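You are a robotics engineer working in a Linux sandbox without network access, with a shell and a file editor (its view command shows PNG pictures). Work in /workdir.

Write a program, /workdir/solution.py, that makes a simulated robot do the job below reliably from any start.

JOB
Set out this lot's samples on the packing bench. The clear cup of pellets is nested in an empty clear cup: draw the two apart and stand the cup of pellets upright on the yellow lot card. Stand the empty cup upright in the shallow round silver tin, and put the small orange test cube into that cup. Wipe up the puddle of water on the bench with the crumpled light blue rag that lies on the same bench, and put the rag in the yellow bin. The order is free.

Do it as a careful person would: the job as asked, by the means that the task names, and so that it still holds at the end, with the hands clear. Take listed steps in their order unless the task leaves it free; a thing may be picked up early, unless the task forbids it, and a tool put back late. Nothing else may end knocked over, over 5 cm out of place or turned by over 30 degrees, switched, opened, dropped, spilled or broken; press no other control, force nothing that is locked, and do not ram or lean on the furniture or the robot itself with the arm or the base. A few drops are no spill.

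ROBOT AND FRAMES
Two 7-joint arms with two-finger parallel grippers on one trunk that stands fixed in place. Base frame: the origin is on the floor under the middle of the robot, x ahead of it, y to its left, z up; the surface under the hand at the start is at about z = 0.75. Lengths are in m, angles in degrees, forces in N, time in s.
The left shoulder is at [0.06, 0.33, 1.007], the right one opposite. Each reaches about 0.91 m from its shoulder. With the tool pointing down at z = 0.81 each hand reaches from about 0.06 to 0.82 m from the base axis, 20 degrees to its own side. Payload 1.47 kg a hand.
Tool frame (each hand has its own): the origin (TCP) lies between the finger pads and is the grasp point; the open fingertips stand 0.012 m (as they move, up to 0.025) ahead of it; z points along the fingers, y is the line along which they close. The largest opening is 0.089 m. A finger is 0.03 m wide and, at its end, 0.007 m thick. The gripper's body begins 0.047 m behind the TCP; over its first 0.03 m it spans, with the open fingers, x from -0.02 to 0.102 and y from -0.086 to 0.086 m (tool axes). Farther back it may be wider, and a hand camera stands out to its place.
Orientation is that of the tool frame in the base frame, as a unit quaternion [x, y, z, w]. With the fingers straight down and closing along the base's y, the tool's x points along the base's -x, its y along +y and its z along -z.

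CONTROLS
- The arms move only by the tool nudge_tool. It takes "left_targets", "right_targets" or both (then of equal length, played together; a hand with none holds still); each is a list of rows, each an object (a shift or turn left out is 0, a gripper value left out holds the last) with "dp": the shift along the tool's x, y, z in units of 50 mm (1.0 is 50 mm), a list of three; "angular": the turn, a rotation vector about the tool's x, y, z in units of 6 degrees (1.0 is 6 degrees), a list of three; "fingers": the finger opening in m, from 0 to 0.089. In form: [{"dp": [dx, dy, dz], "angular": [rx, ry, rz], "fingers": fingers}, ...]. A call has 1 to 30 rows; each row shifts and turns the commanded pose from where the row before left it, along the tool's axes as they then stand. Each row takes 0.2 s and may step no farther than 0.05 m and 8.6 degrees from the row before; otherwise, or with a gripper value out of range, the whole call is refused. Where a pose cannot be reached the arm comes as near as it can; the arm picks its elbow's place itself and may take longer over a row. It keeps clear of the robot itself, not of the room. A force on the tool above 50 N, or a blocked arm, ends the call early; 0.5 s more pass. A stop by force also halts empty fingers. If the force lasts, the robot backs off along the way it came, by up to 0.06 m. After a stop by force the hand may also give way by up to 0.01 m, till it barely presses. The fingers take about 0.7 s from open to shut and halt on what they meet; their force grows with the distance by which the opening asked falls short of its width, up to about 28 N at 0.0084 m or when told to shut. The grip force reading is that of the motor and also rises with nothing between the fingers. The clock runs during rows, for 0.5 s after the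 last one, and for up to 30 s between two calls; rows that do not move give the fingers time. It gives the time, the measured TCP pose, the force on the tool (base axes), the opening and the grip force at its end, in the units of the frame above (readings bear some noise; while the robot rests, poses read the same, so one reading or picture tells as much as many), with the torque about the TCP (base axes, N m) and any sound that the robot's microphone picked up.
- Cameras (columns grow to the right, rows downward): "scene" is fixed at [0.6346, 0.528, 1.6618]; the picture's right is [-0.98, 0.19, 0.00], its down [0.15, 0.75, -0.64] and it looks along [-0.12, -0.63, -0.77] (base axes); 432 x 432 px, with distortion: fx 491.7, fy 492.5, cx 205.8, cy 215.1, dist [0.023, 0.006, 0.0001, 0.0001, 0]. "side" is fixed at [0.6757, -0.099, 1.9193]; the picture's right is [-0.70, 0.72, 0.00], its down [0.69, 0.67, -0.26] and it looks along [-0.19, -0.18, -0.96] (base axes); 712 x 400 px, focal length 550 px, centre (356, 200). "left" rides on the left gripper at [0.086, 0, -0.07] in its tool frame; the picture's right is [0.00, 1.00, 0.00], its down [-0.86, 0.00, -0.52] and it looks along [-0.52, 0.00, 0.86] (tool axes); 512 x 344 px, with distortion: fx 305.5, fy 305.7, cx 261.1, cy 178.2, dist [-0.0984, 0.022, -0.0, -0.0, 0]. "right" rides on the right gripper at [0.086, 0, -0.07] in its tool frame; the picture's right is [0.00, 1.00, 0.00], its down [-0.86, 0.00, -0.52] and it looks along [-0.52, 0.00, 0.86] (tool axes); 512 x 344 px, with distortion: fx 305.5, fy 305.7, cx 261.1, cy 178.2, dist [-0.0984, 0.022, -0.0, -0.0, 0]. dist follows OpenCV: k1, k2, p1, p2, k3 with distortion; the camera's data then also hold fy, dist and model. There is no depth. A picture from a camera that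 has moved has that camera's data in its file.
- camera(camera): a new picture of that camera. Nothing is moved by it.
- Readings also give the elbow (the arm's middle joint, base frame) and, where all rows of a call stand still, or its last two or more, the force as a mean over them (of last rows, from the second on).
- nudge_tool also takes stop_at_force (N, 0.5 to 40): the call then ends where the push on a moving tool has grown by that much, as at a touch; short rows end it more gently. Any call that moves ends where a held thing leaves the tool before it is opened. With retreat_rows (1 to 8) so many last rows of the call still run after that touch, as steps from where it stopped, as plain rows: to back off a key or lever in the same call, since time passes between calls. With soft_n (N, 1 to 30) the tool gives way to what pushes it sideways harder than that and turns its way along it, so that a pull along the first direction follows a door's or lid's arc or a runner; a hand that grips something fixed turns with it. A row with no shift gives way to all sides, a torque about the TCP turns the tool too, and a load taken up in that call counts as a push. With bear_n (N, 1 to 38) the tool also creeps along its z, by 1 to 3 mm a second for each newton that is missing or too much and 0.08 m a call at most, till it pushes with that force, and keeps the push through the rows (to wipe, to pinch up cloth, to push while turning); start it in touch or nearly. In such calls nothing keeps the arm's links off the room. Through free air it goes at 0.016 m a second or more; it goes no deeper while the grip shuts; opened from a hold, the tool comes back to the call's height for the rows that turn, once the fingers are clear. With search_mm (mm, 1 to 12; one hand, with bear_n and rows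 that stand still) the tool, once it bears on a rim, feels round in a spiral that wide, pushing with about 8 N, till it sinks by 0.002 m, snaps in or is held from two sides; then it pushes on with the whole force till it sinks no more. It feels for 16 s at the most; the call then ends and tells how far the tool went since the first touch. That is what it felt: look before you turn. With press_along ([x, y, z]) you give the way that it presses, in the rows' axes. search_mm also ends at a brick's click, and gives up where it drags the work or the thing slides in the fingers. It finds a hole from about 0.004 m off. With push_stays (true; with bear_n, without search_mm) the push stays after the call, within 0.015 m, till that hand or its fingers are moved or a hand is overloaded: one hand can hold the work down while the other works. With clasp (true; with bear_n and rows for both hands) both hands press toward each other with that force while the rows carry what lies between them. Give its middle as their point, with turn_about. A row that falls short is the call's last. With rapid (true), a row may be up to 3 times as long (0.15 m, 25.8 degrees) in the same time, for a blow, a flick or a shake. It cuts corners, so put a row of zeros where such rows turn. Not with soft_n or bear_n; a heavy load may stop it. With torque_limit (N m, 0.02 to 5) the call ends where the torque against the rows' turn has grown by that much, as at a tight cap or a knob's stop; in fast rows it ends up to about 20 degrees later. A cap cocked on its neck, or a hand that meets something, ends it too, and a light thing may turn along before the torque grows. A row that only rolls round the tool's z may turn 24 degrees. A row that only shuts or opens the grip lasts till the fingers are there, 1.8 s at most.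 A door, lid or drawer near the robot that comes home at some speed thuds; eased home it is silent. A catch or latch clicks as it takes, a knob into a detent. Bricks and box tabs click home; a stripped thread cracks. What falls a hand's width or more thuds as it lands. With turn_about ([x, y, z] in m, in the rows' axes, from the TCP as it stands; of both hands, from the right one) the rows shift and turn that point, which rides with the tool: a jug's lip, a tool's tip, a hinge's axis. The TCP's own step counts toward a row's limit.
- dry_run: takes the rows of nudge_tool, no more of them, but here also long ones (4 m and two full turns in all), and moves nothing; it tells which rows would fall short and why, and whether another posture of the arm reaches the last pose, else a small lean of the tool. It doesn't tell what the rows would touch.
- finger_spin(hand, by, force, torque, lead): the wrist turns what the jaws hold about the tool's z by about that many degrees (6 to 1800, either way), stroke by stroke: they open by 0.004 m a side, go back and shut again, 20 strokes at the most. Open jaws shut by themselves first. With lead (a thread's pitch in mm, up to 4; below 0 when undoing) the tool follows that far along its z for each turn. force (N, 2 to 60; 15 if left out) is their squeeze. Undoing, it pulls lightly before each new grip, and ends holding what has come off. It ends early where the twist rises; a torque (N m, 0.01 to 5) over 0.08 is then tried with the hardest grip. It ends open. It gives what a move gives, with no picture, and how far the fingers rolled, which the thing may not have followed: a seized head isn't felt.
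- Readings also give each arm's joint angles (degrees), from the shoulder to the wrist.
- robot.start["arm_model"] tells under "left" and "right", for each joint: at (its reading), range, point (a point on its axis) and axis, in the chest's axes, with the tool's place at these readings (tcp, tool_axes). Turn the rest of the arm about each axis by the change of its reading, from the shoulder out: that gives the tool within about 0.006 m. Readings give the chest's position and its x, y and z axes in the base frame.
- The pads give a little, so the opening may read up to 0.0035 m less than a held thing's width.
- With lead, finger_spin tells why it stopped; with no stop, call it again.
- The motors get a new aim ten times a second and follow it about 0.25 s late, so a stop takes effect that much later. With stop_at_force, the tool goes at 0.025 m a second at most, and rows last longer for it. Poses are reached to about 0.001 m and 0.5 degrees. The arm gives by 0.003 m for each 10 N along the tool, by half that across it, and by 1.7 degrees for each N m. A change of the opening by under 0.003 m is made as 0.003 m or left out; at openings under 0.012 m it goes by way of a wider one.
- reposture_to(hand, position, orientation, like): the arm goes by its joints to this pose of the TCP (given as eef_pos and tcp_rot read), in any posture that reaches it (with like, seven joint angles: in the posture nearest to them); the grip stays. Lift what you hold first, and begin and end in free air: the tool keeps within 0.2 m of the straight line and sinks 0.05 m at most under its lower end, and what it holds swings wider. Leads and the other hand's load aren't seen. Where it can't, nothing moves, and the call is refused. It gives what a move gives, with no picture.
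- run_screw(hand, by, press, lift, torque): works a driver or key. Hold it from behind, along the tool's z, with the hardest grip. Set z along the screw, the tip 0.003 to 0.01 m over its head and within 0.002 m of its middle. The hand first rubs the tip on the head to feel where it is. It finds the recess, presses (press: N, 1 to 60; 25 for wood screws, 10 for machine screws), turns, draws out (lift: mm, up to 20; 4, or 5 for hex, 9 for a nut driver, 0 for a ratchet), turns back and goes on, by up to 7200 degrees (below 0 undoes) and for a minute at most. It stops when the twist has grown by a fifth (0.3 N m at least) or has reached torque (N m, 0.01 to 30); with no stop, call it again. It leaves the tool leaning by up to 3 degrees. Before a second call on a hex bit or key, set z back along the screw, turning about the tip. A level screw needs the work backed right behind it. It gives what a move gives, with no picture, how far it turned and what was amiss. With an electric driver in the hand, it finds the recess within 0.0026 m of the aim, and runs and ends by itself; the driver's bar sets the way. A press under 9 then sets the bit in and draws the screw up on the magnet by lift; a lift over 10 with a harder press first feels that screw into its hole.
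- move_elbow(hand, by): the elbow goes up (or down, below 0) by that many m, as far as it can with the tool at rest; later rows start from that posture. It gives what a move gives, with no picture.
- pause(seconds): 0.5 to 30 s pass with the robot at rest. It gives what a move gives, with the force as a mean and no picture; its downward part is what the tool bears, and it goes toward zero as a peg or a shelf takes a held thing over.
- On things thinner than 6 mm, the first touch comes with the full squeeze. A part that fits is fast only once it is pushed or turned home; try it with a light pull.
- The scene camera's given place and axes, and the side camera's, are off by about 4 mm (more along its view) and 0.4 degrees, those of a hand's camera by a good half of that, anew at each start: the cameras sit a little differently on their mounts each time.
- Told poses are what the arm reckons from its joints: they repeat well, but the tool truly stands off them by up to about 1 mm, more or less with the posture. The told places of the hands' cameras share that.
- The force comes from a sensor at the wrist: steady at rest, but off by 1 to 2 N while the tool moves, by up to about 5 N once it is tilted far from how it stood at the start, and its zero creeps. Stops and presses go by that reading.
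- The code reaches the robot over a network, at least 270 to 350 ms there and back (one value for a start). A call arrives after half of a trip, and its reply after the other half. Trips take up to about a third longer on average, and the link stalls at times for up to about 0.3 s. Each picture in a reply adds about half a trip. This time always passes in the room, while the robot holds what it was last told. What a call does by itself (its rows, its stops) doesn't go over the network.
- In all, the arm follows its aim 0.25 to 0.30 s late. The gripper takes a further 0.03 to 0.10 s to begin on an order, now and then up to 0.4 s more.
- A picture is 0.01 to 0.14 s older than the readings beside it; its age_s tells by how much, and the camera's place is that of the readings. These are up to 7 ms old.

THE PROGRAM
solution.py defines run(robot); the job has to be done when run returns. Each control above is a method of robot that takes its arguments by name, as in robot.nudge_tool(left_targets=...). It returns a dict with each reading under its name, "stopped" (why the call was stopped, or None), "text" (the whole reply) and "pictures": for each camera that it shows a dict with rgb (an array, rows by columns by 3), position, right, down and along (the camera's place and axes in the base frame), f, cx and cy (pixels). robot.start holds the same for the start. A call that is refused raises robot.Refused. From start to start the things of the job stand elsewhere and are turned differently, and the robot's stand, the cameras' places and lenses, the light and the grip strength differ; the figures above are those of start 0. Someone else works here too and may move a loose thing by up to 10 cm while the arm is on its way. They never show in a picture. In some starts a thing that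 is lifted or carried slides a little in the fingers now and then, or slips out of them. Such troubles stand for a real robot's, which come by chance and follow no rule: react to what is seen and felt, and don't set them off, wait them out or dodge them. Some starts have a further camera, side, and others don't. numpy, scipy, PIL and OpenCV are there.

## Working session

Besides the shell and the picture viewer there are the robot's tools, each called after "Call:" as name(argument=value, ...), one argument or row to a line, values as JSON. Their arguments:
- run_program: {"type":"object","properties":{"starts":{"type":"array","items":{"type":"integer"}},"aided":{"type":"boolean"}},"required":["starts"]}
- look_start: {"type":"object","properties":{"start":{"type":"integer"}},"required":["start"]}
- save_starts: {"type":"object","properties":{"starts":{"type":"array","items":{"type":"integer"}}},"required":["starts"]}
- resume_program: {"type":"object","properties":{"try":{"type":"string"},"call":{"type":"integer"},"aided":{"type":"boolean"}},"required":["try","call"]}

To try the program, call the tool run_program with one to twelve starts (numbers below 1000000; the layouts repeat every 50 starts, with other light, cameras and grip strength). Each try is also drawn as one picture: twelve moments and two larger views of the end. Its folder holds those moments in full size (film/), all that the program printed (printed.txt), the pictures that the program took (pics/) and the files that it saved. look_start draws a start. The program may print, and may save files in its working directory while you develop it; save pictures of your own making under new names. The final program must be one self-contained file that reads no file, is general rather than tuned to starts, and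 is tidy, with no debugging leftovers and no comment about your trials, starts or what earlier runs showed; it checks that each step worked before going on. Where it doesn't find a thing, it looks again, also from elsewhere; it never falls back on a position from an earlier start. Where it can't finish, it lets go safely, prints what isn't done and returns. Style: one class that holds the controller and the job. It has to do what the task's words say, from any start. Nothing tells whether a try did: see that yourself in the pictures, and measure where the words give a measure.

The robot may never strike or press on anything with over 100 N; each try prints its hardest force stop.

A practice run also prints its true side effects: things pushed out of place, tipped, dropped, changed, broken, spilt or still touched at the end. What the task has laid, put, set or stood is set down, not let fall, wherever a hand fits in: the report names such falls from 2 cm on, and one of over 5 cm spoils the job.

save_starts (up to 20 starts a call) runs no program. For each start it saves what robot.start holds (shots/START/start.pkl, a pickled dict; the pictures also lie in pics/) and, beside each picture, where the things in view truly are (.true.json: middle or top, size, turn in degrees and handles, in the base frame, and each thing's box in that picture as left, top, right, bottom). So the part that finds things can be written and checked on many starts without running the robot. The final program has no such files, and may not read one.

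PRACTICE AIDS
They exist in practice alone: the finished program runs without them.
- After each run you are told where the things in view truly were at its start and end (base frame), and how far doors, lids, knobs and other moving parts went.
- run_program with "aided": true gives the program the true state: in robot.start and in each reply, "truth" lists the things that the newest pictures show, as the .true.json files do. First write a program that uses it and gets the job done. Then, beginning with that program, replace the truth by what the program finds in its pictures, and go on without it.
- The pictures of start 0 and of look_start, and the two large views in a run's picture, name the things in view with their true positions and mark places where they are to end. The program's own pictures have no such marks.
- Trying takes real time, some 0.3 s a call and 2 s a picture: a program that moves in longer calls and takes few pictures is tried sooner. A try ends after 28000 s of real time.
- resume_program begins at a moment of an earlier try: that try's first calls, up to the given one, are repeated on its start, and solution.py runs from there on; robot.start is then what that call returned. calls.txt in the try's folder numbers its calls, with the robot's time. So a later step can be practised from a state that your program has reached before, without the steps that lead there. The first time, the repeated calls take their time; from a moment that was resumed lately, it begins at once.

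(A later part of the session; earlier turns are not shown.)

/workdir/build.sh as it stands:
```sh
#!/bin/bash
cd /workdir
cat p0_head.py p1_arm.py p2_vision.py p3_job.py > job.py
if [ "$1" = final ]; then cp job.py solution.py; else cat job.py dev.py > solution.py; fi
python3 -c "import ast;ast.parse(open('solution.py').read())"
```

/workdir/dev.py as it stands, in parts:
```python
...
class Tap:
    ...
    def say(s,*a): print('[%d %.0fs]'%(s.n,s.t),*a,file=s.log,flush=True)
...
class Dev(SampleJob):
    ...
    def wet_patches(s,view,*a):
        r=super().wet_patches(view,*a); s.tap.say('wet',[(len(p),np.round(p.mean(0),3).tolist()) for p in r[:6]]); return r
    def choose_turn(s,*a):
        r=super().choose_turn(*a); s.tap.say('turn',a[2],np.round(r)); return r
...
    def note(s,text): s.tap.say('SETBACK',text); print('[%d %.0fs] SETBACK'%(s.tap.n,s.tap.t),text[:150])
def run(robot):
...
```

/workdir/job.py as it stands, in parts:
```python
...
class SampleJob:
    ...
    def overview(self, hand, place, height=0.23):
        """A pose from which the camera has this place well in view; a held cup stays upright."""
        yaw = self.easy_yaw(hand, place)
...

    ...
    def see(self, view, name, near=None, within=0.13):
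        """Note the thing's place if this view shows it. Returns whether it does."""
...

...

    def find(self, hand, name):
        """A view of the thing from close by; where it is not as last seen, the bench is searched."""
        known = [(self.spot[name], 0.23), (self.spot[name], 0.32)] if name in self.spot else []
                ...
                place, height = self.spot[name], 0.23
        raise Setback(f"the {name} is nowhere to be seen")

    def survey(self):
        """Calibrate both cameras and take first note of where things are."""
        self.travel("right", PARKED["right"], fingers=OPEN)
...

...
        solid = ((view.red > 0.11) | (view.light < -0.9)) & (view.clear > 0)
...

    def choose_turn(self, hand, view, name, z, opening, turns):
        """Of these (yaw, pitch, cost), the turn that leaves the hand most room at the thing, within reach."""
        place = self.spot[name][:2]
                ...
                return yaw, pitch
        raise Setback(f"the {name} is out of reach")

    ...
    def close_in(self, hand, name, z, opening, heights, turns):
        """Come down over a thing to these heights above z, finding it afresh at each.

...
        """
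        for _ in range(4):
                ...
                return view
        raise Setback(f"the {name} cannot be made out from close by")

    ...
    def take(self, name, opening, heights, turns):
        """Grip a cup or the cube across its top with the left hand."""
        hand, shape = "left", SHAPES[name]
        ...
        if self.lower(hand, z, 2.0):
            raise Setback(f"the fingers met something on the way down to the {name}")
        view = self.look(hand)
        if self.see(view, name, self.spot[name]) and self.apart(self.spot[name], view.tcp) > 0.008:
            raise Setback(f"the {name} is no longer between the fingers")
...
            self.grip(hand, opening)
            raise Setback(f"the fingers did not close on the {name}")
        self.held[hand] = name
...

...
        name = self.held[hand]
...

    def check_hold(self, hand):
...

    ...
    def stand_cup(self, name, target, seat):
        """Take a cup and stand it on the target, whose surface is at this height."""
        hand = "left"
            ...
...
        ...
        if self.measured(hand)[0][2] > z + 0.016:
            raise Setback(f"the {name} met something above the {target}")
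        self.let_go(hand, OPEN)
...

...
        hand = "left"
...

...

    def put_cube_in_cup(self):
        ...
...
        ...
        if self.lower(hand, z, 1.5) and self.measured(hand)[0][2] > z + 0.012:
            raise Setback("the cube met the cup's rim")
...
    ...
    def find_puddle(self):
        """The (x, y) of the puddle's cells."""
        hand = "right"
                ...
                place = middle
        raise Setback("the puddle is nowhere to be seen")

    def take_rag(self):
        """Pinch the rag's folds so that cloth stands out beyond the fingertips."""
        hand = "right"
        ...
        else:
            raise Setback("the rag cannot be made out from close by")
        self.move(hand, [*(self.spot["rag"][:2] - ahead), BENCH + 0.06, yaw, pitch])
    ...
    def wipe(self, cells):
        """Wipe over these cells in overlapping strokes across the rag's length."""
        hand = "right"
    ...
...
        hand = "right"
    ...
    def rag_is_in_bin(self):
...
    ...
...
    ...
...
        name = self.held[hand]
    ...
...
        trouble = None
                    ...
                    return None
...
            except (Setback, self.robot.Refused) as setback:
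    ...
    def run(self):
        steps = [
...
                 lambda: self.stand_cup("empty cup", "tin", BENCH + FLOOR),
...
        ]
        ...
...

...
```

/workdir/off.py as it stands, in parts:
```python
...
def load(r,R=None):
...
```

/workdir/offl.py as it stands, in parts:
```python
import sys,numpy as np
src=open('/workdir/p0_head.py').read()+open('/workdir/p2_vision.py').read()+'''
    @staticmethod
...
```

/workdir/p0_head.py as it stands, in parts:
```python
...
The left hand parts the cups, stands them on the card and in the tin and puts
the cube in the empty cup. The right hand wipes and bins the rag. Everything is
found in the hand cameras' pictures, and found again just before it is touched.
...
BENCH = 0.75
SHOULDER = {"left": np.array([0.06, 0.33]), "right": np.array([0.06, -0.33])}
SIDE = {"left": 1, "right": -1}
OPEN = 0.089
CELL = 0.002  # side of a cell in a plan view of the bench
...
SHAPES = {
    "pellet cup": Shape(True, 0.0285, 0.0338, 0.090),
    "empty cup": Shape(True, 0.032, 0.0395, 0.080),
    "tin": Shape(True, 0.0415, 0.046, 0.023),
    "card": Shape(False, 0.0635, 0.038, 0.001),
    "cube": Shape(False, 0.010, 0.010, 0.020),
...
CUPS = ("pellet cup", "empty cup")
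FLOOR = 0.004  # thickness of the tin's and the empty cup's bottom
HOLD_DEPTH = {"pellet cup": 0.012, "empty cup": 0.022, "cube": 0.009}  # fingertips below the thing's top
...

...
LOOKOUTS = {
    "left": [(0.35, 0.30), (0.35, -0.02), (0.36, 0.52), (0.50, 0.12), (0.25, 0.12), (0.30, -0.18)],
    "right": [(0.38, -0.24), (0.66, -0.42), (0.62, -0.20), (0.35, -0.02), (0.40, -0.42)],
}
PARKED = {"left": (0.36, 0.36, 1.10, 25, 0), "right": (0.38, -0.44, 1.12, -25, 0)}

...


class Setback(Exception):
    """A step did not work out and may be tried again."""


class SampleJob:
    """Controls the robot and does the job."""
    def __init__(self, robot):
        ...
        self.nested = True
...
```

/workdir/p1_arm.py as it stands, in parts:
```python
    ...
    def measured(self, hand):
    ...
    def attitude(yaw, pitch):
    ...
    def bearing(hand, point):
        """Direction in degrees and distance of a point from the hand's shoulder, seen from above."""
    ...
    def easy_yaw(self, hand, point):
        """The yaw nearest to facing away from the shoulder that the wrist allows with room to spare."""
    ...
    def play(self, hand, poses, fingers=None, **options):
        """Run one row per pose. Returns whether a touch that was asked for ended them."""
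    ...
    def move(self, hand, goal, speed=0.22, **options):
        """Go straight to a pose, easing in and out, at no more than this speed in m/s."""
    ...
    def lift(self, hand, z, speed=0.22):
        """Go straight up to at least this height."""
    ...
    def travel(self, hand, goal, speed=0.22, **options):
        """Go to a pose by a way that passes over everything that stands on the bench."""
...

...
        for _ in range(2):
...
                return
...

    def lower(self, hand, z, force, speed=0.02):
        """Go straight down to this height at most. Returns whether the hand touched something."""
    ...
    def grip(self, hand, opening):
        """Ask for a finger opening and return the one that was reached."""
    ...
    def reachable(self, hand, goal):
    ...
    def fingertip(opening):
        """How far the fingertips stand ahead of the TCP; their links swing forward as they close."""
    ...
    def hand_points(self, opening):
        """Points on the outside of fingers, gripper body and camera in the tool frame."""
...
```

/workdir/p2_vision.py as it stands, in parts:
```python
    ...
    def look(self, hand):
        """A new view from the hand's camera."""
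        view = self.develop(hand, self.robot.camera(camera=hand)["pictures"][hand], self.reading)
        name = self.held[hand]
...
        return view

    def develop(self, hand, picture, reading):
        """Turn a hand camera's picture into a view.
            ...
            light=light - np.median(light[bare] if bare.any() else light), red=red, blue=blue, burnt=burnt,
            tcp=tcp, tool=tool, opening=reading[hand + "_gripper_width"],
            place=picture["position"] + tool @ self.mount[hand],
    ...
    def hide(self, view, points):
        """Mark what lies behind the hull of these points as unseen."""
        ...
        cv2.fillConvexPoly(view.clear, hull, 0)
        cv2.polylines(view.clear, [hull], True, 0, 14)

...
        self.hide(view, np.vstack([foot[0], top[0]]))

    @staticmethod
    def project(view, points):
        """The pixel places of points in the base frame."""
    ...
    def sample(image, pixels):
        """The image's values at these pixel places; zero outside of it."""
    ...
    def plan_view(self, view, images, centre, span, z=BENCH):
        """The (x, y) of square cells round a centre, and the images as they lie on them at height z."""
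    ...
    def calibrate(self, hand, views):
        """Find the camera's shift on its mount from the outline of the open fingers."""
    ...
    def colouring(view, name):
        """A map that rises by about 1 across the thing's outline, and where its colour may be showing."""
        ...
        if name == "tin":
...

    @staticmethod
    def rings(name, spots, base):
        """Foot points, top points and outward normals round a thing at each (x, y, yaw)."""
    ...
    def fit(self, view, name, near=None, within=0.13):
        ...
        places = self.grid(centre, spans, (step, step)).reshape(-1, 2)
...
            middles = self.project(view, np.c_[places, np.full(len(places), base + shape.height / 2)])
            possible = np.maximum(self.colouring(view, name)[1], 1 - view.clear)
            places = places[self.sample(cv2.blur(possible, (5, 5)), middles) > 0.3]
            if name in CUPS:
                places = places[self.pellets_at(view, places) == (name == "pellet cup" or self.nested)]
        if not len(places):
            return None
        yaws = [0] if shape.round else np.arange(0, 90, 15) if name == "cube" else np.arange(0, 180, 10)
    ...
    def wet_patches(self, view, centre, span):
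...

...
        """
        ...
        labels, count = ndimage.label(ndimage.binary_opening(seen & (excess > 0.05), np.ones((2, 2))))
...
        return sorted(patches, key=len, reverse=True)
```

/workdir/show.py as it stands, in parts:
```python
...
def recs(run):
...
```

View /workdir/v/show.png

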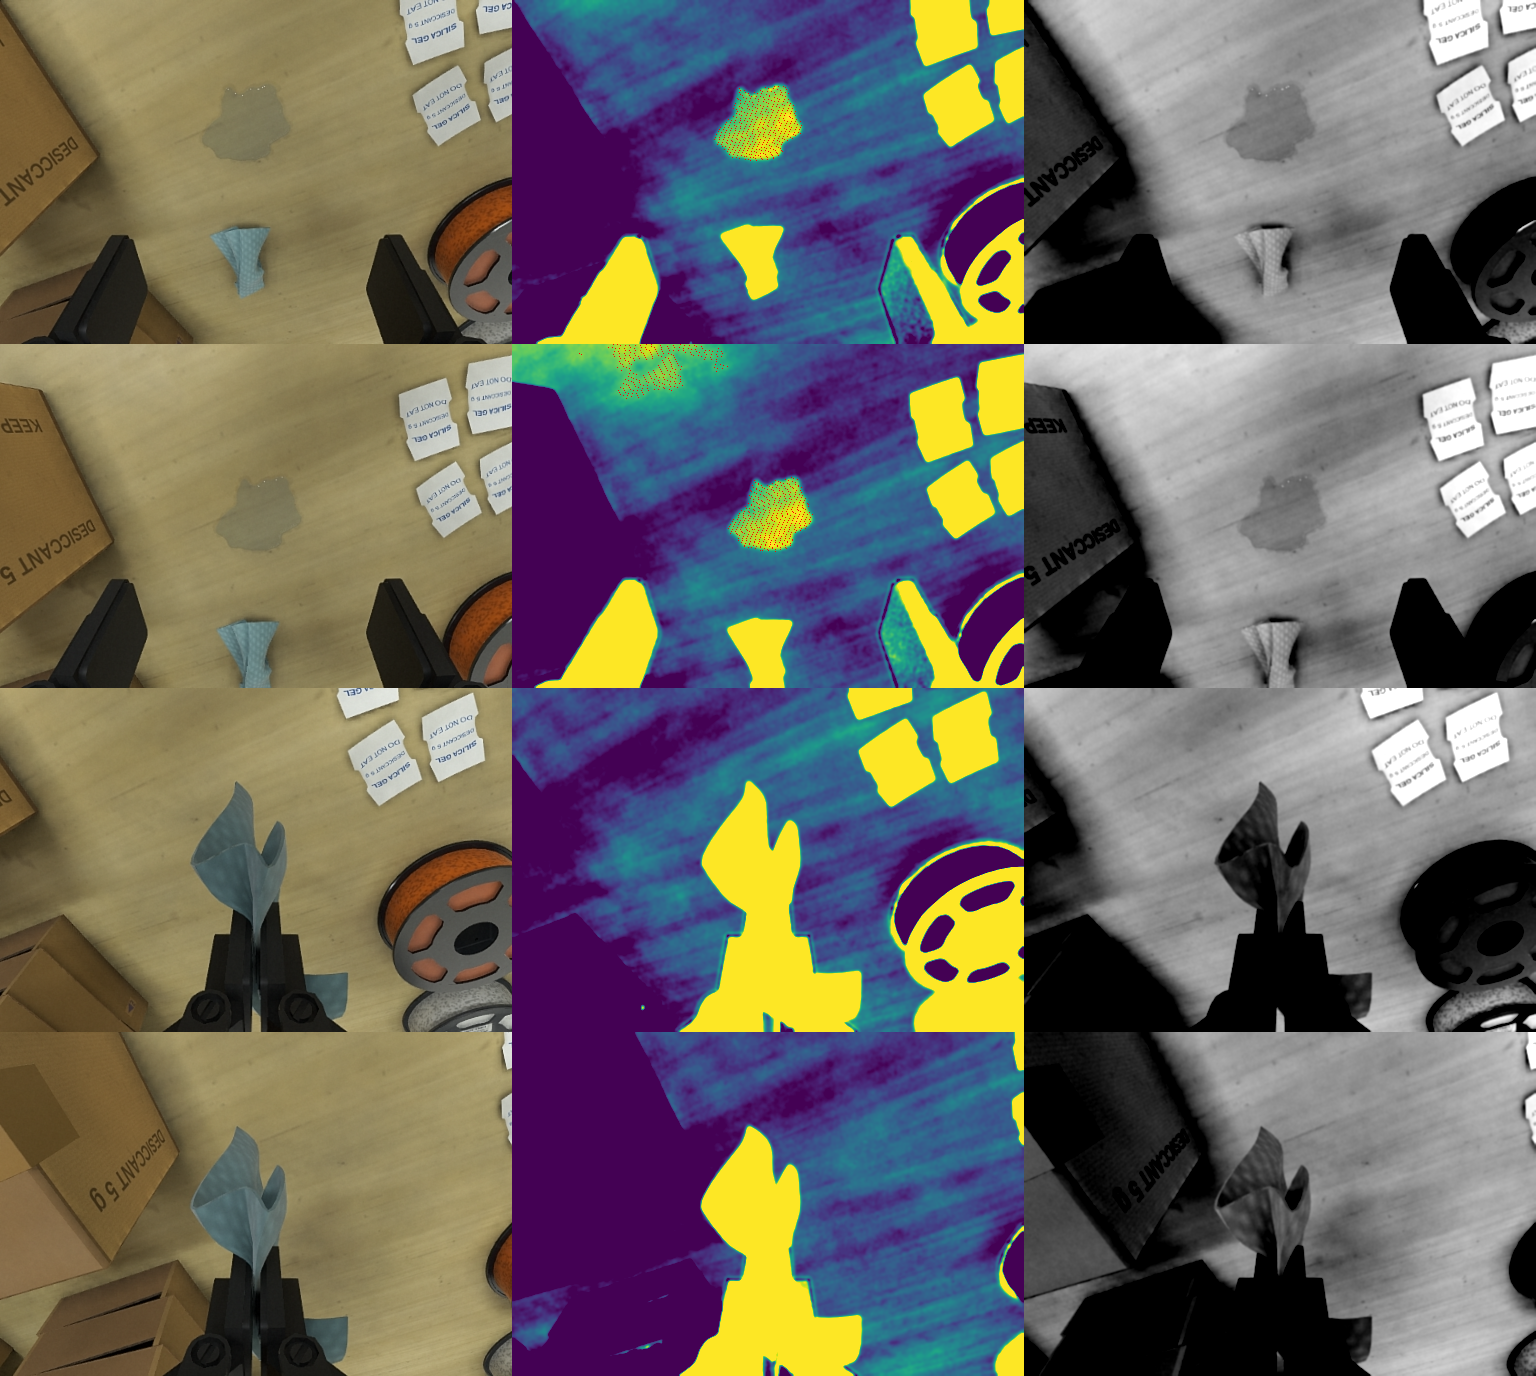

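```bash
cd /workdir && python3 - <<'E'
import re
s=open('p2_vision.py').read()
s=s.replace('''        name = self.held[hand]
        if name in CUPS:
            foot, top, _ = self.rings(name, (*view.tcp[:2], 0), view.tcp[2] - self.hang[name])
            self.hide(view, np.vstack([foot[0], top[0]]))
        return view
''','''        name = self.held[hand]
        if name in SHAPES:
            self.hide_thing(view, name, (*view.tcp[:2], self.pose(hand)[3]), view.tcp[2] - self.hang[name])
        return view
''')
s=s.replace('''        cv2.polylines(view.clear, [hull], True, 0, 14)
''','''        cv2.polylines(view.clear, [hull], True, 0, 14)

    def hide_thing(self, view, name, spot, base):
        foot, top, _ = self.rings(name, spot, base)
        self.hide(view, np.vstack([foot[0], top[0]]))
''')
s=s.replace('''            return np.clip(grey, 0, 0.5) / 0.4, (grey > 0.28) & (grey < 0.65) & (light > -1.0) & (red > -0.2)
        return np.clip(grey, -1, 0.45) / 0.13, (grey > 0.06) & (grey < 0.45) & (light > -1.0)
''','''            silver = (grey > 0.28) & (grey < 0.65) & (light > -1.0) & (red > -0.2)
            return np.clip(grey, 0, 0.5) / 0.4 * (red > -0.3), silver
        least = 0.06 if name == "empty cup" else -0.45  # the card shows through the cup that stands on it
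        return np.clip(grey, -1, 0.45) / 0.13, (grey > least) & (grey < 0.45) & (light > -1.0)
''')
s=s.replace('''        middles = self.project(view, np.c_[places, np.full(len(places), base + shape.height / 2)])
        possible = np.maximum(self.colouring(view, name)[1], 1 - view.clear)
        places = places[self.sample(cv2.blur(possible, (5, 5)), middles) > 0.3]
        if name in CUPS and near is None or name in CUPS and within > 0.03:
            places = places[self.pellets_at(view, places) == (name == "pellet cup" or self.nested)]
        if not len(places):
''','''        if near is None or within > 0.03:
            middles = self.project(view, np.c_[places, np.full(len(places), base + shape.height / 2)])
            possible = np.maximum(self.colouring(view, name)[1], 1 - view.clear)
            places = places[self.sample(cv2.blur(possible, (5, 5)), middles) > 0.3]
            if name in CUPS:
                places = places[self.pellets_at(view, places) == (name == "pellet cup" or self.nested)]
        if not len(places):
''')
s=s.replace('''        patches = [cells[labels == label] for label in range(1, count + 1)]
        return sorted(patches, key=len, reverse=True), cells[seen]
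''','''        patches = []
        for label in range(1, count + 1):
            patch = labels == label
            inner = patch & ~ndimage.binary_erosion(patch, iterations=3)
            outer = seen & ndimage.binary_dilation(patch, iterations=3) & ~ndimage.binary_dilation(patch)
            if outer.any() and np.median(grey[inner]) - np.median(grey[outer]) > 0.04:
                patches.append(cells[patch])
        return sorted(patches, key=len, reverse=True)
''')
s=s.replace('''"""The (x, y) of the wet cells of each patch round a centre, largest first, and of the cells seen.

        Water is a little greyer than the bench about it, with a sharp edge.''','''"""The (x, y) of the wet cells of each patch round a centre, largest first.

        Water is a little greyer than the bench about it and, unlike a sheen, has a sharp edge.''')
open('p2_vision.py','w').write(s)
E
cat > p3_job.py <<'E'
    # ------------------------------------------------- going to see a thing

    def overview(self, hand, place, height=0.23):
        """A pose from which the camera has this place well in view; a held cup stays upright."""
        yaw = self.easy_yaw(hand, place)
        back = max(0.0, self.bearing(hand, place)[1] - 0.5)
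        pitch = np.degrees(np.arctan2(back + 0.07, height + 0.08)) - 31
        if self.held[hand] in CUPS:
            pitch = 0
        return np.array([*(np.array(place[:2]) - back * self.heading(yaw)), BENCH + height, yaw, pitch])

    @staticmethod
    def heading(yaw):
        return np.array([np.cos(np.radians(yaw)), np.sin(np.radians(yaw))])

    @staticmethod
    def apart(one, other):
        return np.hypot(one[0] - other[0], one[1] - other[1])

    def see(self, view, name, near=None, within=0.13):
        """Note the thing's place if this view shows it. Returns whether it does."""
        names = CUPS if self.nested and name in CUPS else [name]
        if name == "bin":
            view.clear *= 1 - cv2.dilate(self.rag_colour(view).astype(np.uint8), np.ones((9, 9)))
        # While the cups are nested, the outer one gives the outline of both.
        spot = self.fit_rag(view) if name == "rag" else self.fit(view, names[-1], near, within)
        if spot is not None:
            self.spot.update(dict.fromkeys(names, spot))
        return spot is not None

    def see_together(self, view, name, other):
        """Whether the view shows one thing and, with that left out of it, the other on the same spot."""
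        if not self.see(view, name, self.spot[name]):
            return False
        self.hide_thing(view, name, self.spot[name], self.base[name])
        return self.see(view, other, self.spot[name], 0.025) and self.apart(self.spot[name], self.spot[other]) < 0.013

    def find(self, hand, name):
        """A view of the thing from close by; where it is not as last seen, the bench is searched."""
        known = [(self.spot[name], 0.23), (self.spot[name], 0.32)] if name in self.spot else []
        for place, height in known + [(place, 0.30) for place in LOOKOUTS[hand]]:
            for _ in range(3):
                self.travel(hand, self.overview(hand, place, height))
                view = self.look(hand)
                if not self.see(view, name):
                    break
                if self.apart(self.spot[name], place) < 0.05:
                    return view
                place, height = self.spot[name], 0.23
        raise Setback(f"the {name} is nowhere to be seen")

    def survey(self):
        """Calibrate both cameras and take first note of where things are."""
        self.travel("right", PARKED["right"], fingers=OPEN)
        for hand, names in (("left", ("tin", "card", "cube", "pellet cup")), ("right", ("bin", "rag"))):
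            views = []
            for place in LOOKOUTS[hand][:2]:
                self.travel(hand, self.overview(hand, place, 0.32), fingers=OPEN)
                views.append(self.look(hand))
            self.travel(hand, PARKED[hand])
            self.calibrate(hand, views)
            for view in views:
                for name in names:
                    if name not in self.spot:
                        self.see(view, name)

    def room_round(self, view, place):
        """Plan cells round a place, and each one's distance to the nearest brown, red or dark thing."""
        solid = ((view.red > 0.11) | (view.light < -0.9)) & (view.clear > 0)
        bare = (np.abs(view.red) < 0.06) & (np.abs(view.blue) < 0.1) | (view.burnt > 0)
        cells, (solid, bare) = self.plan_view(view, [solid, bare], place, 0.16)
        past_edge = np.maximum.accumulate(bare.sum(1) > 10)[:, None]  # before the bench's edge lies the floor
        solid = ndimage.binary_opening(solid * past_edge > 0.5, iterations=2)
        if "cube" in self.spot:
            solid &= np.linalg.norm(cells - self.spot["cube"][:2], axis=2) > 0.03
        return cells, ndimage.distance_transform_edt(~solid) * CELL if solid.any() else np.ones(solid.shape)

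    def choose_turn(self, hand, view, name, z, opening, turns):
        """Of these (yaw, pitch, cost), the turn that leaves the hand most room at the thing, within reach."""
        place = self.spot[name][:2]
        cells, room = self.room_round(view, place)
        posts = [(SHOULDER[hand], 0.08, BENCH + 0.5)] + [
            (self.spot[other][:2], SHAPES[other].b, self.base[other] + SHAPES[other].height)
            for other in (*CUPS, "tin")
            if other in self.spot and other != self.held[hand] and self.apart(self.spot[other], place) > 0.03]
        easy = self.easy_yaw(hand, place)
        ranked = []
        for yaw, pitch, cost in turns:
            swing = (SIDE[hand] * (yaw - easy) + 10) % 360 - 10
            if swing > 300:
                continue
            points = (*place, z) + self.attitude(yaw, pitch).apply(self.hand_points(opening))
            aside = self.sample(room, ((points[:, :2] - cells[0, 0]) / CELL)[:, ::-1])
            gaps = [np.hypot(aside, np.maximum(points[:, 2] - BENCH - SHAPES["bin"].height, 0))]
            gaps += [np.hypot(np.maximum(np.linalg.norm(points[:, :2] - middle, axis=1) - radius, 0),
                              np.maximum(points[:, 2] - top, 0)) for middle, radius, top in posts]
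            tight = (np.maximum(0.022 - np.min(gaps, 0), 0) / 0.022) ** 2
            ranked.append((cost + swing / 360 + 6 * tight.max() + tight.sum(), easy + SIDE[hand] * swing, pitch))
        for _, yaw, pitch in sorted(ranked)[:12]:
            if self.reachable(hand, [*place, z, yaw, pitch]):
                return yaw, pitch
        raise Setback(f"the {name} is out of reach")

    @staticmethod
    def upright_turns():
        return [(yaw, 0, 0) for yaw in range(0, 360, 15)]

    def close_in(self, hand, name, z, opening, heights, turns):
        """Come down over a thing to these heights above z, finding it afresh at each.

        turns() gives the turns to choose from. Returns the last view.
        """
        for _ in range(4):
            view = self.find(hand, name)
            yaw, pitch = self.choose_turn(hand, view, name, z, opening, turns())
            for height in heights:
                before = self.spot[name]
                pose = [*before[:2], z + height, yaw, pitch]
                if height == heights[0]:
                    self.travel(hand, pose, fingers=None if self.held[hand] else opening)
                else:
                    self.move(hand, pose, 0.1)
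                view = self.look(hand)
                if not self.see(view, name, before) or self.apart(self.spot[name], before) > 0.012:
                    break
                self.settle(hand, self.spot[name])
            else:
                return view
        raise Setback(f"the {name} cannot be made out from close by")

    # -------------------------------------------------------- cups and cube

    def take(self, name, opening, heights, turns):
        """Grip a cup or the cube across its top with the left hand."""
        hand, shape = "left", SHAPES[name]
        width = 2 * shape.b
        z = self.base[name] + shape.height - HOLD_DEPTH[name] + self.fingertip(width)
        self.close_in(hand, name, z, opening, heights, turns)
        if self.lower(hand, z, 2.0):
            raise Setback(f"the fingers met something on the way down to the {name}")
        view = self.look(hand)
        if self.see(view, name, self.spot[name]) and self.apart(self.spot[name], view.tcp) > 0.008:
            raise Setback(f"the {name} is no longer between the fingers")
        if not -0.007 < self.grip(hand, width - SQUEEZE) - width < 0.009:
            self.grip(hand, opening)
            raise Setback(f"the fingers did not close on the {name}")
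        self.held[hand] = name
        self.hang[name] = self.measured(hand)[0][2] - self.base[name]
        self.base[name] = BENCH

    def still_holds(self, hand):
        """Whether the fingers stand as far apart as what they took would keep them."""
        name = self.held[hand]
        least = 0.0008 if name == "rag" else 2 * SHAPES[name].b - SQUEEZE + 0.0012
        return self.reading[hand + "_gripper_width"] > least

    def check_hold(self, hand):
        if not self.still_holds(hand):
            raise Setback(f"the {self.held[hand]} slipped out of the fingers")

    def let_go(self, hand, opening):
        self.grip(hand, opening)
        self.held[hand] = None
        self.lift(hand, BENCH + 0.16, 0.12)

    def stand_cup(self, name, target, seat):
        """Take a cup and stand it on the target, whose surface is at this height."""
        hand = "left"
        if self.held[hand] != name:
            if self.nested and name == "empty cup":
                raise Setback("the cup of pellets is still in it")
            self.take(name, OPEN, (0.08, 0.025), self.upright_turns)
            self.nested = False
            self.lift(hand, BENCH + 0.205, 0.08)
            self.check_hold(hand)
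        z = seat + self.hang[name]
        self.close_in(hand, target, z, OPEN, (0.11, 0.045), self.upright_turns)
        self.check_hold(hand)
        if not self.lower(hand, z + 0.012, 1.5):
            self.lower(hand, z - 0.008, 1.2, 0.008)
        if self.measured(hand)[0][2] > z + 0.016:
            raise Setback(f"the {name} met something above the {target}")
        self.let_go(hand, OPEN)
        self.base[name], self.spot[name] = seat, np.array([*self.pose(hand)[:2], 0])

    def stand_together(self, name, other):
        """Whether a cup is seen upright on the middle of its target, from one of three sides."""
        hand = "left"
        for swing in (0, 45, 90):
            place = self.spot[name][:2]
            self.travel(hand, [*place, BENCH + 0.16, self.easy_yaw(hand, place) + swing, 0])
            if self.see_together(self.look(hand), name, other):
                return True
        return False

    def cube_turns(self):
        """Turns for gripping the cube; a skew or a lean is worth it only where room is short."""
        return [(self.spot["cube"][2] + face + skew, pitch, abs(skew) / 8 + pitch / 12)
                for face in range(0, 360, 90) for skew in (0, -12, 12, -24, 24) for pitch in (0, 12, 22)]

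    def put_cube_in_cup(self):
        hand = "left"
        if self.held[hand] != "cube":
            self.take("cube", 0.04, (0.10, 0.03), self.cube_turns)
            self.lift(hand, BENCH + 0.15, 0.12)
            self.check_hold(hand)
        width = self.reading[hand + "_gripper_width"]
        # The knuckles flare out 0.05 m behind the fingertips, so that is how deep they go.
        z = BENCH + FLOOR + SHAPES["empty cup"].height - 0.05 + self.fingertip(width)
        view = self.close_in(hand, "tin", z, width, (0.11,), self.upright_turns)
        if not self.see_together(view, "tin", "empty cup"):
            raise Setback("the empty cup is not to be seen in the tin")
        self.settle(hand, self.spot["empty cup"])
        self.check_hold(hand)
        if self.lower(hand, z, 1.5) and self.measured(hand)[0][2] > z + 0.012:
            raise Setback("the cube met the cup's rim")
        self.let_go(hand, width + 0.006)

    def cube_is_in_cup(self):
        view = self.find("left", "tin")
        cells, (orange,) = self.plan_view(view, [view.red > 0.2], self.spot["tin"], 0.04, BENCH + 0.02)
        inside = np.linalg.norm(cells - self.spot["tin"][:2], axis=2) < 0.036
        return orange[inside].sum() * CELL ** 2 > 0.0002

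    # -------------------------------------------------------- rag and water

    def find_puddle(self):
        """The (x, y) of the puddle's cells."""
        hand = "right"
        for place in LOOKOUTS[hand][1:] + LOOKOUTS[hand][:1]:
            for _ in range(2):
                self.travel(hand, self.overview(hand, place))
                patches = self.wet_patches(self.look(hand), place, 0.24)
                if not patches or len(patches[0]) * CELL ** 2 < 0.0008:
                    break
                middle = patches[0].mean(0)
                if self.apart(middle, place) < 0.03:
                    return np.vstack([patch for patch in patches if self.apart(patch.mean(0), middle) < 0.07])
                place = middle
        raise Setback("the puddle is nowhere to be seen")

    def take_rag(self):
        """Pinch the rag's folds so that cloth stands out beyond the fingertips."""
        hand = "right"
        for _ in range(3):
            self.find(hand, "rag")
            before = self.spot["rag"]
            easy = self.easy_yaw(hand, before)
            distance = self.bearing(hand, before)[1]
            pitch = np.clip((distance - 0.68) * 230, 0, 35)
            swing = (before[2] - easy + 135) % 180 - 135
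            yaw = easy + np.clip(swing, -25 if pitch > 5 else -135, 12)
            ahead = self.fingertip(0) * np.sin(np.radians(pitch)) * self.heading(yaw)
            self.travel(hand, [*(before[:2] - ahead), BENCH + 0.09, yaw, pitch], fingers=0.065)
            if self.see(self.look(hand), "rag") and self.apart(self.spot["rag"], before) < 0.025:
                break
        else:
            raise Setback("the rag cannot be made out from close by")
        self.move(hand, [*(self.spot["rag"][:2] - ahead), BENCH + 0.06, yaw, pitch])
        self.lower(hand, BENCH + 0.034, 4.0)
        self.grip(hand, 0)
        self.held[hand] = "rag"
        self.lift(hand, BENCH + 0.14, 0.12)
        self.check_hold(hand)

    def wipe(self, cells):
        """Wipe over these cells in overlapping strokes across the rag's length."""
        hand = "right"
        yaw = self.easy_yaw(hand, cells.mean(0))
        axes = np.array([self.heading(yaw), self.heading(yaw + 90)])
        low, high = (cells @ axes.T).min(0), (cells @ axes.T).max(0)
        lanes = np.linspace(low[0], high[0], int((high[0] - low[0]) / 0.02) + 2)
        ends = [high[1] + 0.025, low[1] - 0.025]
        self.travel(hand, [*np.array([lanes[0], ends[0]]) @ axes, BENCH + 0.06, yaw, 0])
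        self.lower(hand, BENCH + 0.02, 3.0)
        for lane in lanes:
            start = self.pose(hand)
            first, last = (np.array([*np.array([lane, end]) @ axes, *start[2:]]) for end in ends)
            count = int(np.clip(self.apart(first, last) / 0.01, 1, 27))
            self.play(hand, [(start + first) / 2, *np.linspace(first, last, count + 1)], bear_n=5)
            self.check_hold(hand)
            ends.reverse()
        self.lift(hand, BENCH + 0.14, 0.12)

    def wipe_up(self):
        if self.puddle is None:
            self.puddle = self.wet = self.find_puddle()
        if self.held["right"] != "rag":
            self.take_rag()
        self.wipe(self.wet)

    def bench_is_dry(self):
        """Look past the held rag, from both sides, at where the puddle was, and note what is still wet."""
        hand = "right"
        middle = self.puddle.mean(0)
        radius = np.linalg.norm(self.puddle - middle, axis=1).max() + 0.05
        yaw = self.easy_yaw(hand, middle)
        wet = []
        for side in (1, -1):
            place = middle + side * 0.08 * self.heading(yaw + 90)
            self.travel(hand, [*place, BENCH + 0.24, yaw, 0])
            wet += [patch for patch in self.wet_patches(self.look(hand), middle, radius + 0.04)
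                    if len(patch) >= 6 and self.apart(patch.mean(0), middle) < radius]
        if wet:
            self.wet = np.vstack(wet)
        return not wet

    def bin_rag(self):
        hand = "right"
        if self.held[hand] != "rag":
            self.take_rag()
        z = BENCH + 0.05
        self.close_in(hand, "bin", z, 0.0, (0.16,), lambda: [(self.spot["bin"][2] + half, 0, 0) for half in (0, 180)])
        self.check_hold(hand)
        self.move(hand, [*self.pose(hand)[:2], BENCH + 0.11, *self.pose(hand)[3:]], 0.1)
        self.lower(hand, BENCH + 0.042, 2.0)
        self.let_go(hand, 0.03)

    def rag_is_in_bin(self):
        """Whether cloth shows within the bin's rim and next to none of it outside."""
        view, shape = self.find("right", "bin"), SHAPES["bin"]
        *middle, yaw = self.spot["bin"]
        cells, (cloth,) = self.plan_view(view, [self.rag_colour(view)], middle, 0.14, BENCH + shape.height)
        local = np.abs((cells - middle) @ np.array([self.heading(yaw), self.heading(yaw + 90)]).T)
        inside = (local < (shape.a + 0.004, shape.b + 0.004)).all(2)
        labels, _ = ndimage.label(cloth > 0.5)
        rag = np.isin(labels, labels[inside]) & (labels > 0)
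        return rag.sum() * CELL ** 2 > 0.001 and rag[~inside].sum() < 0.1 * rag.sum()

    # -------------------------------------------------------------- the job

    def take_stock(self, hand):
        """After a setback, make sure of what the hand holds and get it clear of things."""
        self.reading = self.robot.pause(seconds=1)
        self.aim[hand] = self.measured(hand)
        name = self.held[hand]
        if name and not self.still_holds(hand):
            self.let_go(hand, OPEN if name in CUPS else 0.03)
        if name == "pellet cup" and not self.held[hand]:
            self.travel(hand, self.overview(hand, self.spot["empty cup"]))
            self.nested = self.pellets_at(self.look(hand), self.spot["empty cup"][None, :2])[0]
            self.base[name] = BENCH + FLOOR * self.nested

    def put_back(self, hand):
        """Set down what the hand holds where it was taken from."""
        name = self.held[hand]
        if name:
            z = BENCH + self.hang.get(name, 0.04)
            self.travel(hand, [*self.spot[name][:2], z + 0.10, self.easy_yaw(hand, self.spot[name]), 0])
            self.lower(hand, z - 0.005, 1.5)
            self.let_go(hand, OPEN if name in CUPS else 0.04)

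    def attempt(self, hand, work, check, done=False):
        """Work at a step until its check passes, a few times at most. Returns what went wrong, or None."""
        trouble = None
        for _ in range(5):
            try:
                if trouble:
                    self.take_stock(hand)
                if not done:
                    work()
                if check():
                    return None
                trouble = "it does not look done"
            except (Setback, self.robot.Refused) as setback:
                trouble = str(setback)
            done = False
            self.note(trouble)
        return trouble

    def note(self, text):
        print("SETBACK", text)

    def run(self):
        steps = [
            Step("stand the cup of pellets on the card", "left",
                 lambda: self.stand_cup("pellet cup", "card", BENCH + SHAPES["card"].height),
                 lambda: self.stand_together("pellet cup", "card")),
            Step("stand the empty cup in the tin", "left",
                 lambda: self.stand_cup("empty cup", "tin", BENCH + FLOOR),
                 lambda: self.stand_together("tin", "empty cup")),
            Step("put the cube into the empty cup", "left", self.put_cube_in_cup, self.cube_is_in_cup),
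            Step("wipe up the puddle", "right", self.wipe_up, self.bench_is_dry),
            Step("put the rag in the bin", "right", self.bin_rag, self.rag_is_in_bin),
        ]
        self.survey()
        busy, troubles = "left", {}
        for step in steps:
            if step.hand != busy:
                self.travel(busy, PARKED[busy])
                busy = step.hand
            troubles[step.task] = self.attempt(busy, step.work, step.check)
            if troubles[step.task] and busy == "left":
                self.take_stock(busy)
                self.put_back(busy)
        self.put_back(busy)
        self.travel(busy, PARKED[busy])
        for task, trouble in troubles.items():
            print(f"Not done: {task} ({trouble})." if trouble else f"Done: {task}.")


def run(robot):
    SampleJob(robot).run()
E
python3 - <<'E'
s=open('/workdir/p0_head.py').read()
s=s.replace('SQUEEZE = {"pellet cup": 0.009, "empty cup": 0.010, "cube": 0.009}  # opening asked under its width','SQUEEZE = 0.009  # how far the opening asked lies under its width')
s=s.replace('''

class Setback''','''
Step = namedtuple("Step", "task hand work check")


class Setback''')
s=s.replace("        self.puddle = None\n","        self.puddle = self.wet = None  # plan cells of the water as first and as last seen\n")
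open('/workdir/p0_head.py','w').write(s)
s=open('/workdir/p1_arm.py').read()
a=s.index('    def settle('); b=s.index('    def lower(')
s=s[:a]+'''    def settle(self, hand, place):
        """Go level to a nearby (x, y), taking out what the arm falls short by."""
        for _ in range(2):
            error = place[:2] - self.measured(hand)[0][:2]
            if np.linalg.norm(error) < 0.0012:
                return
            self.move(hand, self.pose(hand) + (*error, 0, 0, 0), 0.05)

'''+s[b:]
open('/workdir/p1_arm.py','w').write(s)
s=open('/workdir/dev.py').read()
s=s.replace("for p in r[0][:6]]","for p in r[:6]]")
s=s.replace("    def note(s,text)","""    def cube_is_in_cup(s):
        r=super().cube_is_in_cup(); s.tap.say('cube in cup',r); return r
    def rag_is_in_bin(s):
        r=super().rag_is_in_bin(); s.tap.say('rag in bin',r); return r
    def note(s,text)""")
open('/workdir/dev.py','w').write(s)
E
./build.sh && cat > t6.py <<'E'
from off import *
R=recs('012_start1')
for i in (253,255,278,280):
    r=[r for r in R if r['id']==i][0]; j,v=load(r,R)
    print([len(p) for p in j.wet_patches(v,(0.58,-0.4),0.24)])
for i in (282,284,286):
    r=[r for r in R if r['id']==i][0]; j,v=load(r,R); print(j.see(v,'bin'),j.spot['bin'],j.last_fit)
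for i in (90,119,40):
    r=[r for r in R if r['id']==i][0]; j,v=load(r,R); print(j.see_together(v,'pellet cup','card'),j.last_fit); j,v=load(r,R);print(j.see_together(v,'tin','empty cup'),j.last_fit,j.spot)
E
python3 t6.py
```

```text
[1341]
[1342]
[]
[]
True [ 0.347  -0.2015 93.8   ] (np.float64(0.8969069807098913), np.float64(0.9864110079678622))
True [ 0.346  -0.2025 94.4   ] (np.float64(0.9073067388712802), np.float64(0.9872181074959892))
True [ 0.3465  -0.20275 94.4    ] (np.float64(0.9096126706797913), np.float64(0.9666042327880859))
True (np.float64(0.906903407726913), np.float64(1.0))
False (np.float64(0.13105994051511355), np.float64(0.4696770668029785)) {'tin': array([0.2765 , 0.31175, 0.     ]), 'card': array([  0.32325,   0.17925, 173.7    ]), 'cube': array([2.6425e-01, 2.1500e-02, 6.0600e+01]), 'pellet cup': array([0.3229, 0.179 , 0.    ]), 'empty cup': array([ 0.39775, -0.079  ,  0.     ]), 'bin': array([ 0.347 , -0.2025, 94.4   ]), 'rag': array([  0.73827124,  -0.47759002, 162.46208644])}
True (np.float64(0.9083029308260142), np.float64(1.0))
True (np.float64(0.8012277545261843), np.float64(0.8055555555555556)) {'tin': array([0.2765 , 0.31175, 0.     ]), 'card': array([  0.32325,   0.17925, 173.7    ]), 'cube': array([2.6425e-01, 2.1500e-02, 6.0600e+01]), 'pellet cup': array([0.3229, 0.179 , 0.    ]), 'empty cup': array([0.2775 , 0.31375, 0.     ]), 'bin': array([ 0.347 , -0.2025, 94.4   ]), 'rag': array([  0.73827124,  -0.47759002, 162.46208644])}
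False (np.float64(0.3593568058737694), np.float64(0.9927796257866753))
False (np.float64(0.0), np.float64(0.0)) {'tin': array([0.2765, 0.3105, 0.    ]), 'card': array([  0.32325,   0.17925, 173.7    ]), 'cube': array([2.6425e-01, 2.1500e-02, 6.0600e+01]), 'pellet cup': array([0.3229, 0.179 , 0.    ]), 'empty cup': array([ 0.39775, -0.079  ,  0.     ]), 'bin': array([ 0.347 , -0.2025, 94.4   ]), 'rag': array([  0.73827124,  -0.47759002, 162.46208644])}
```

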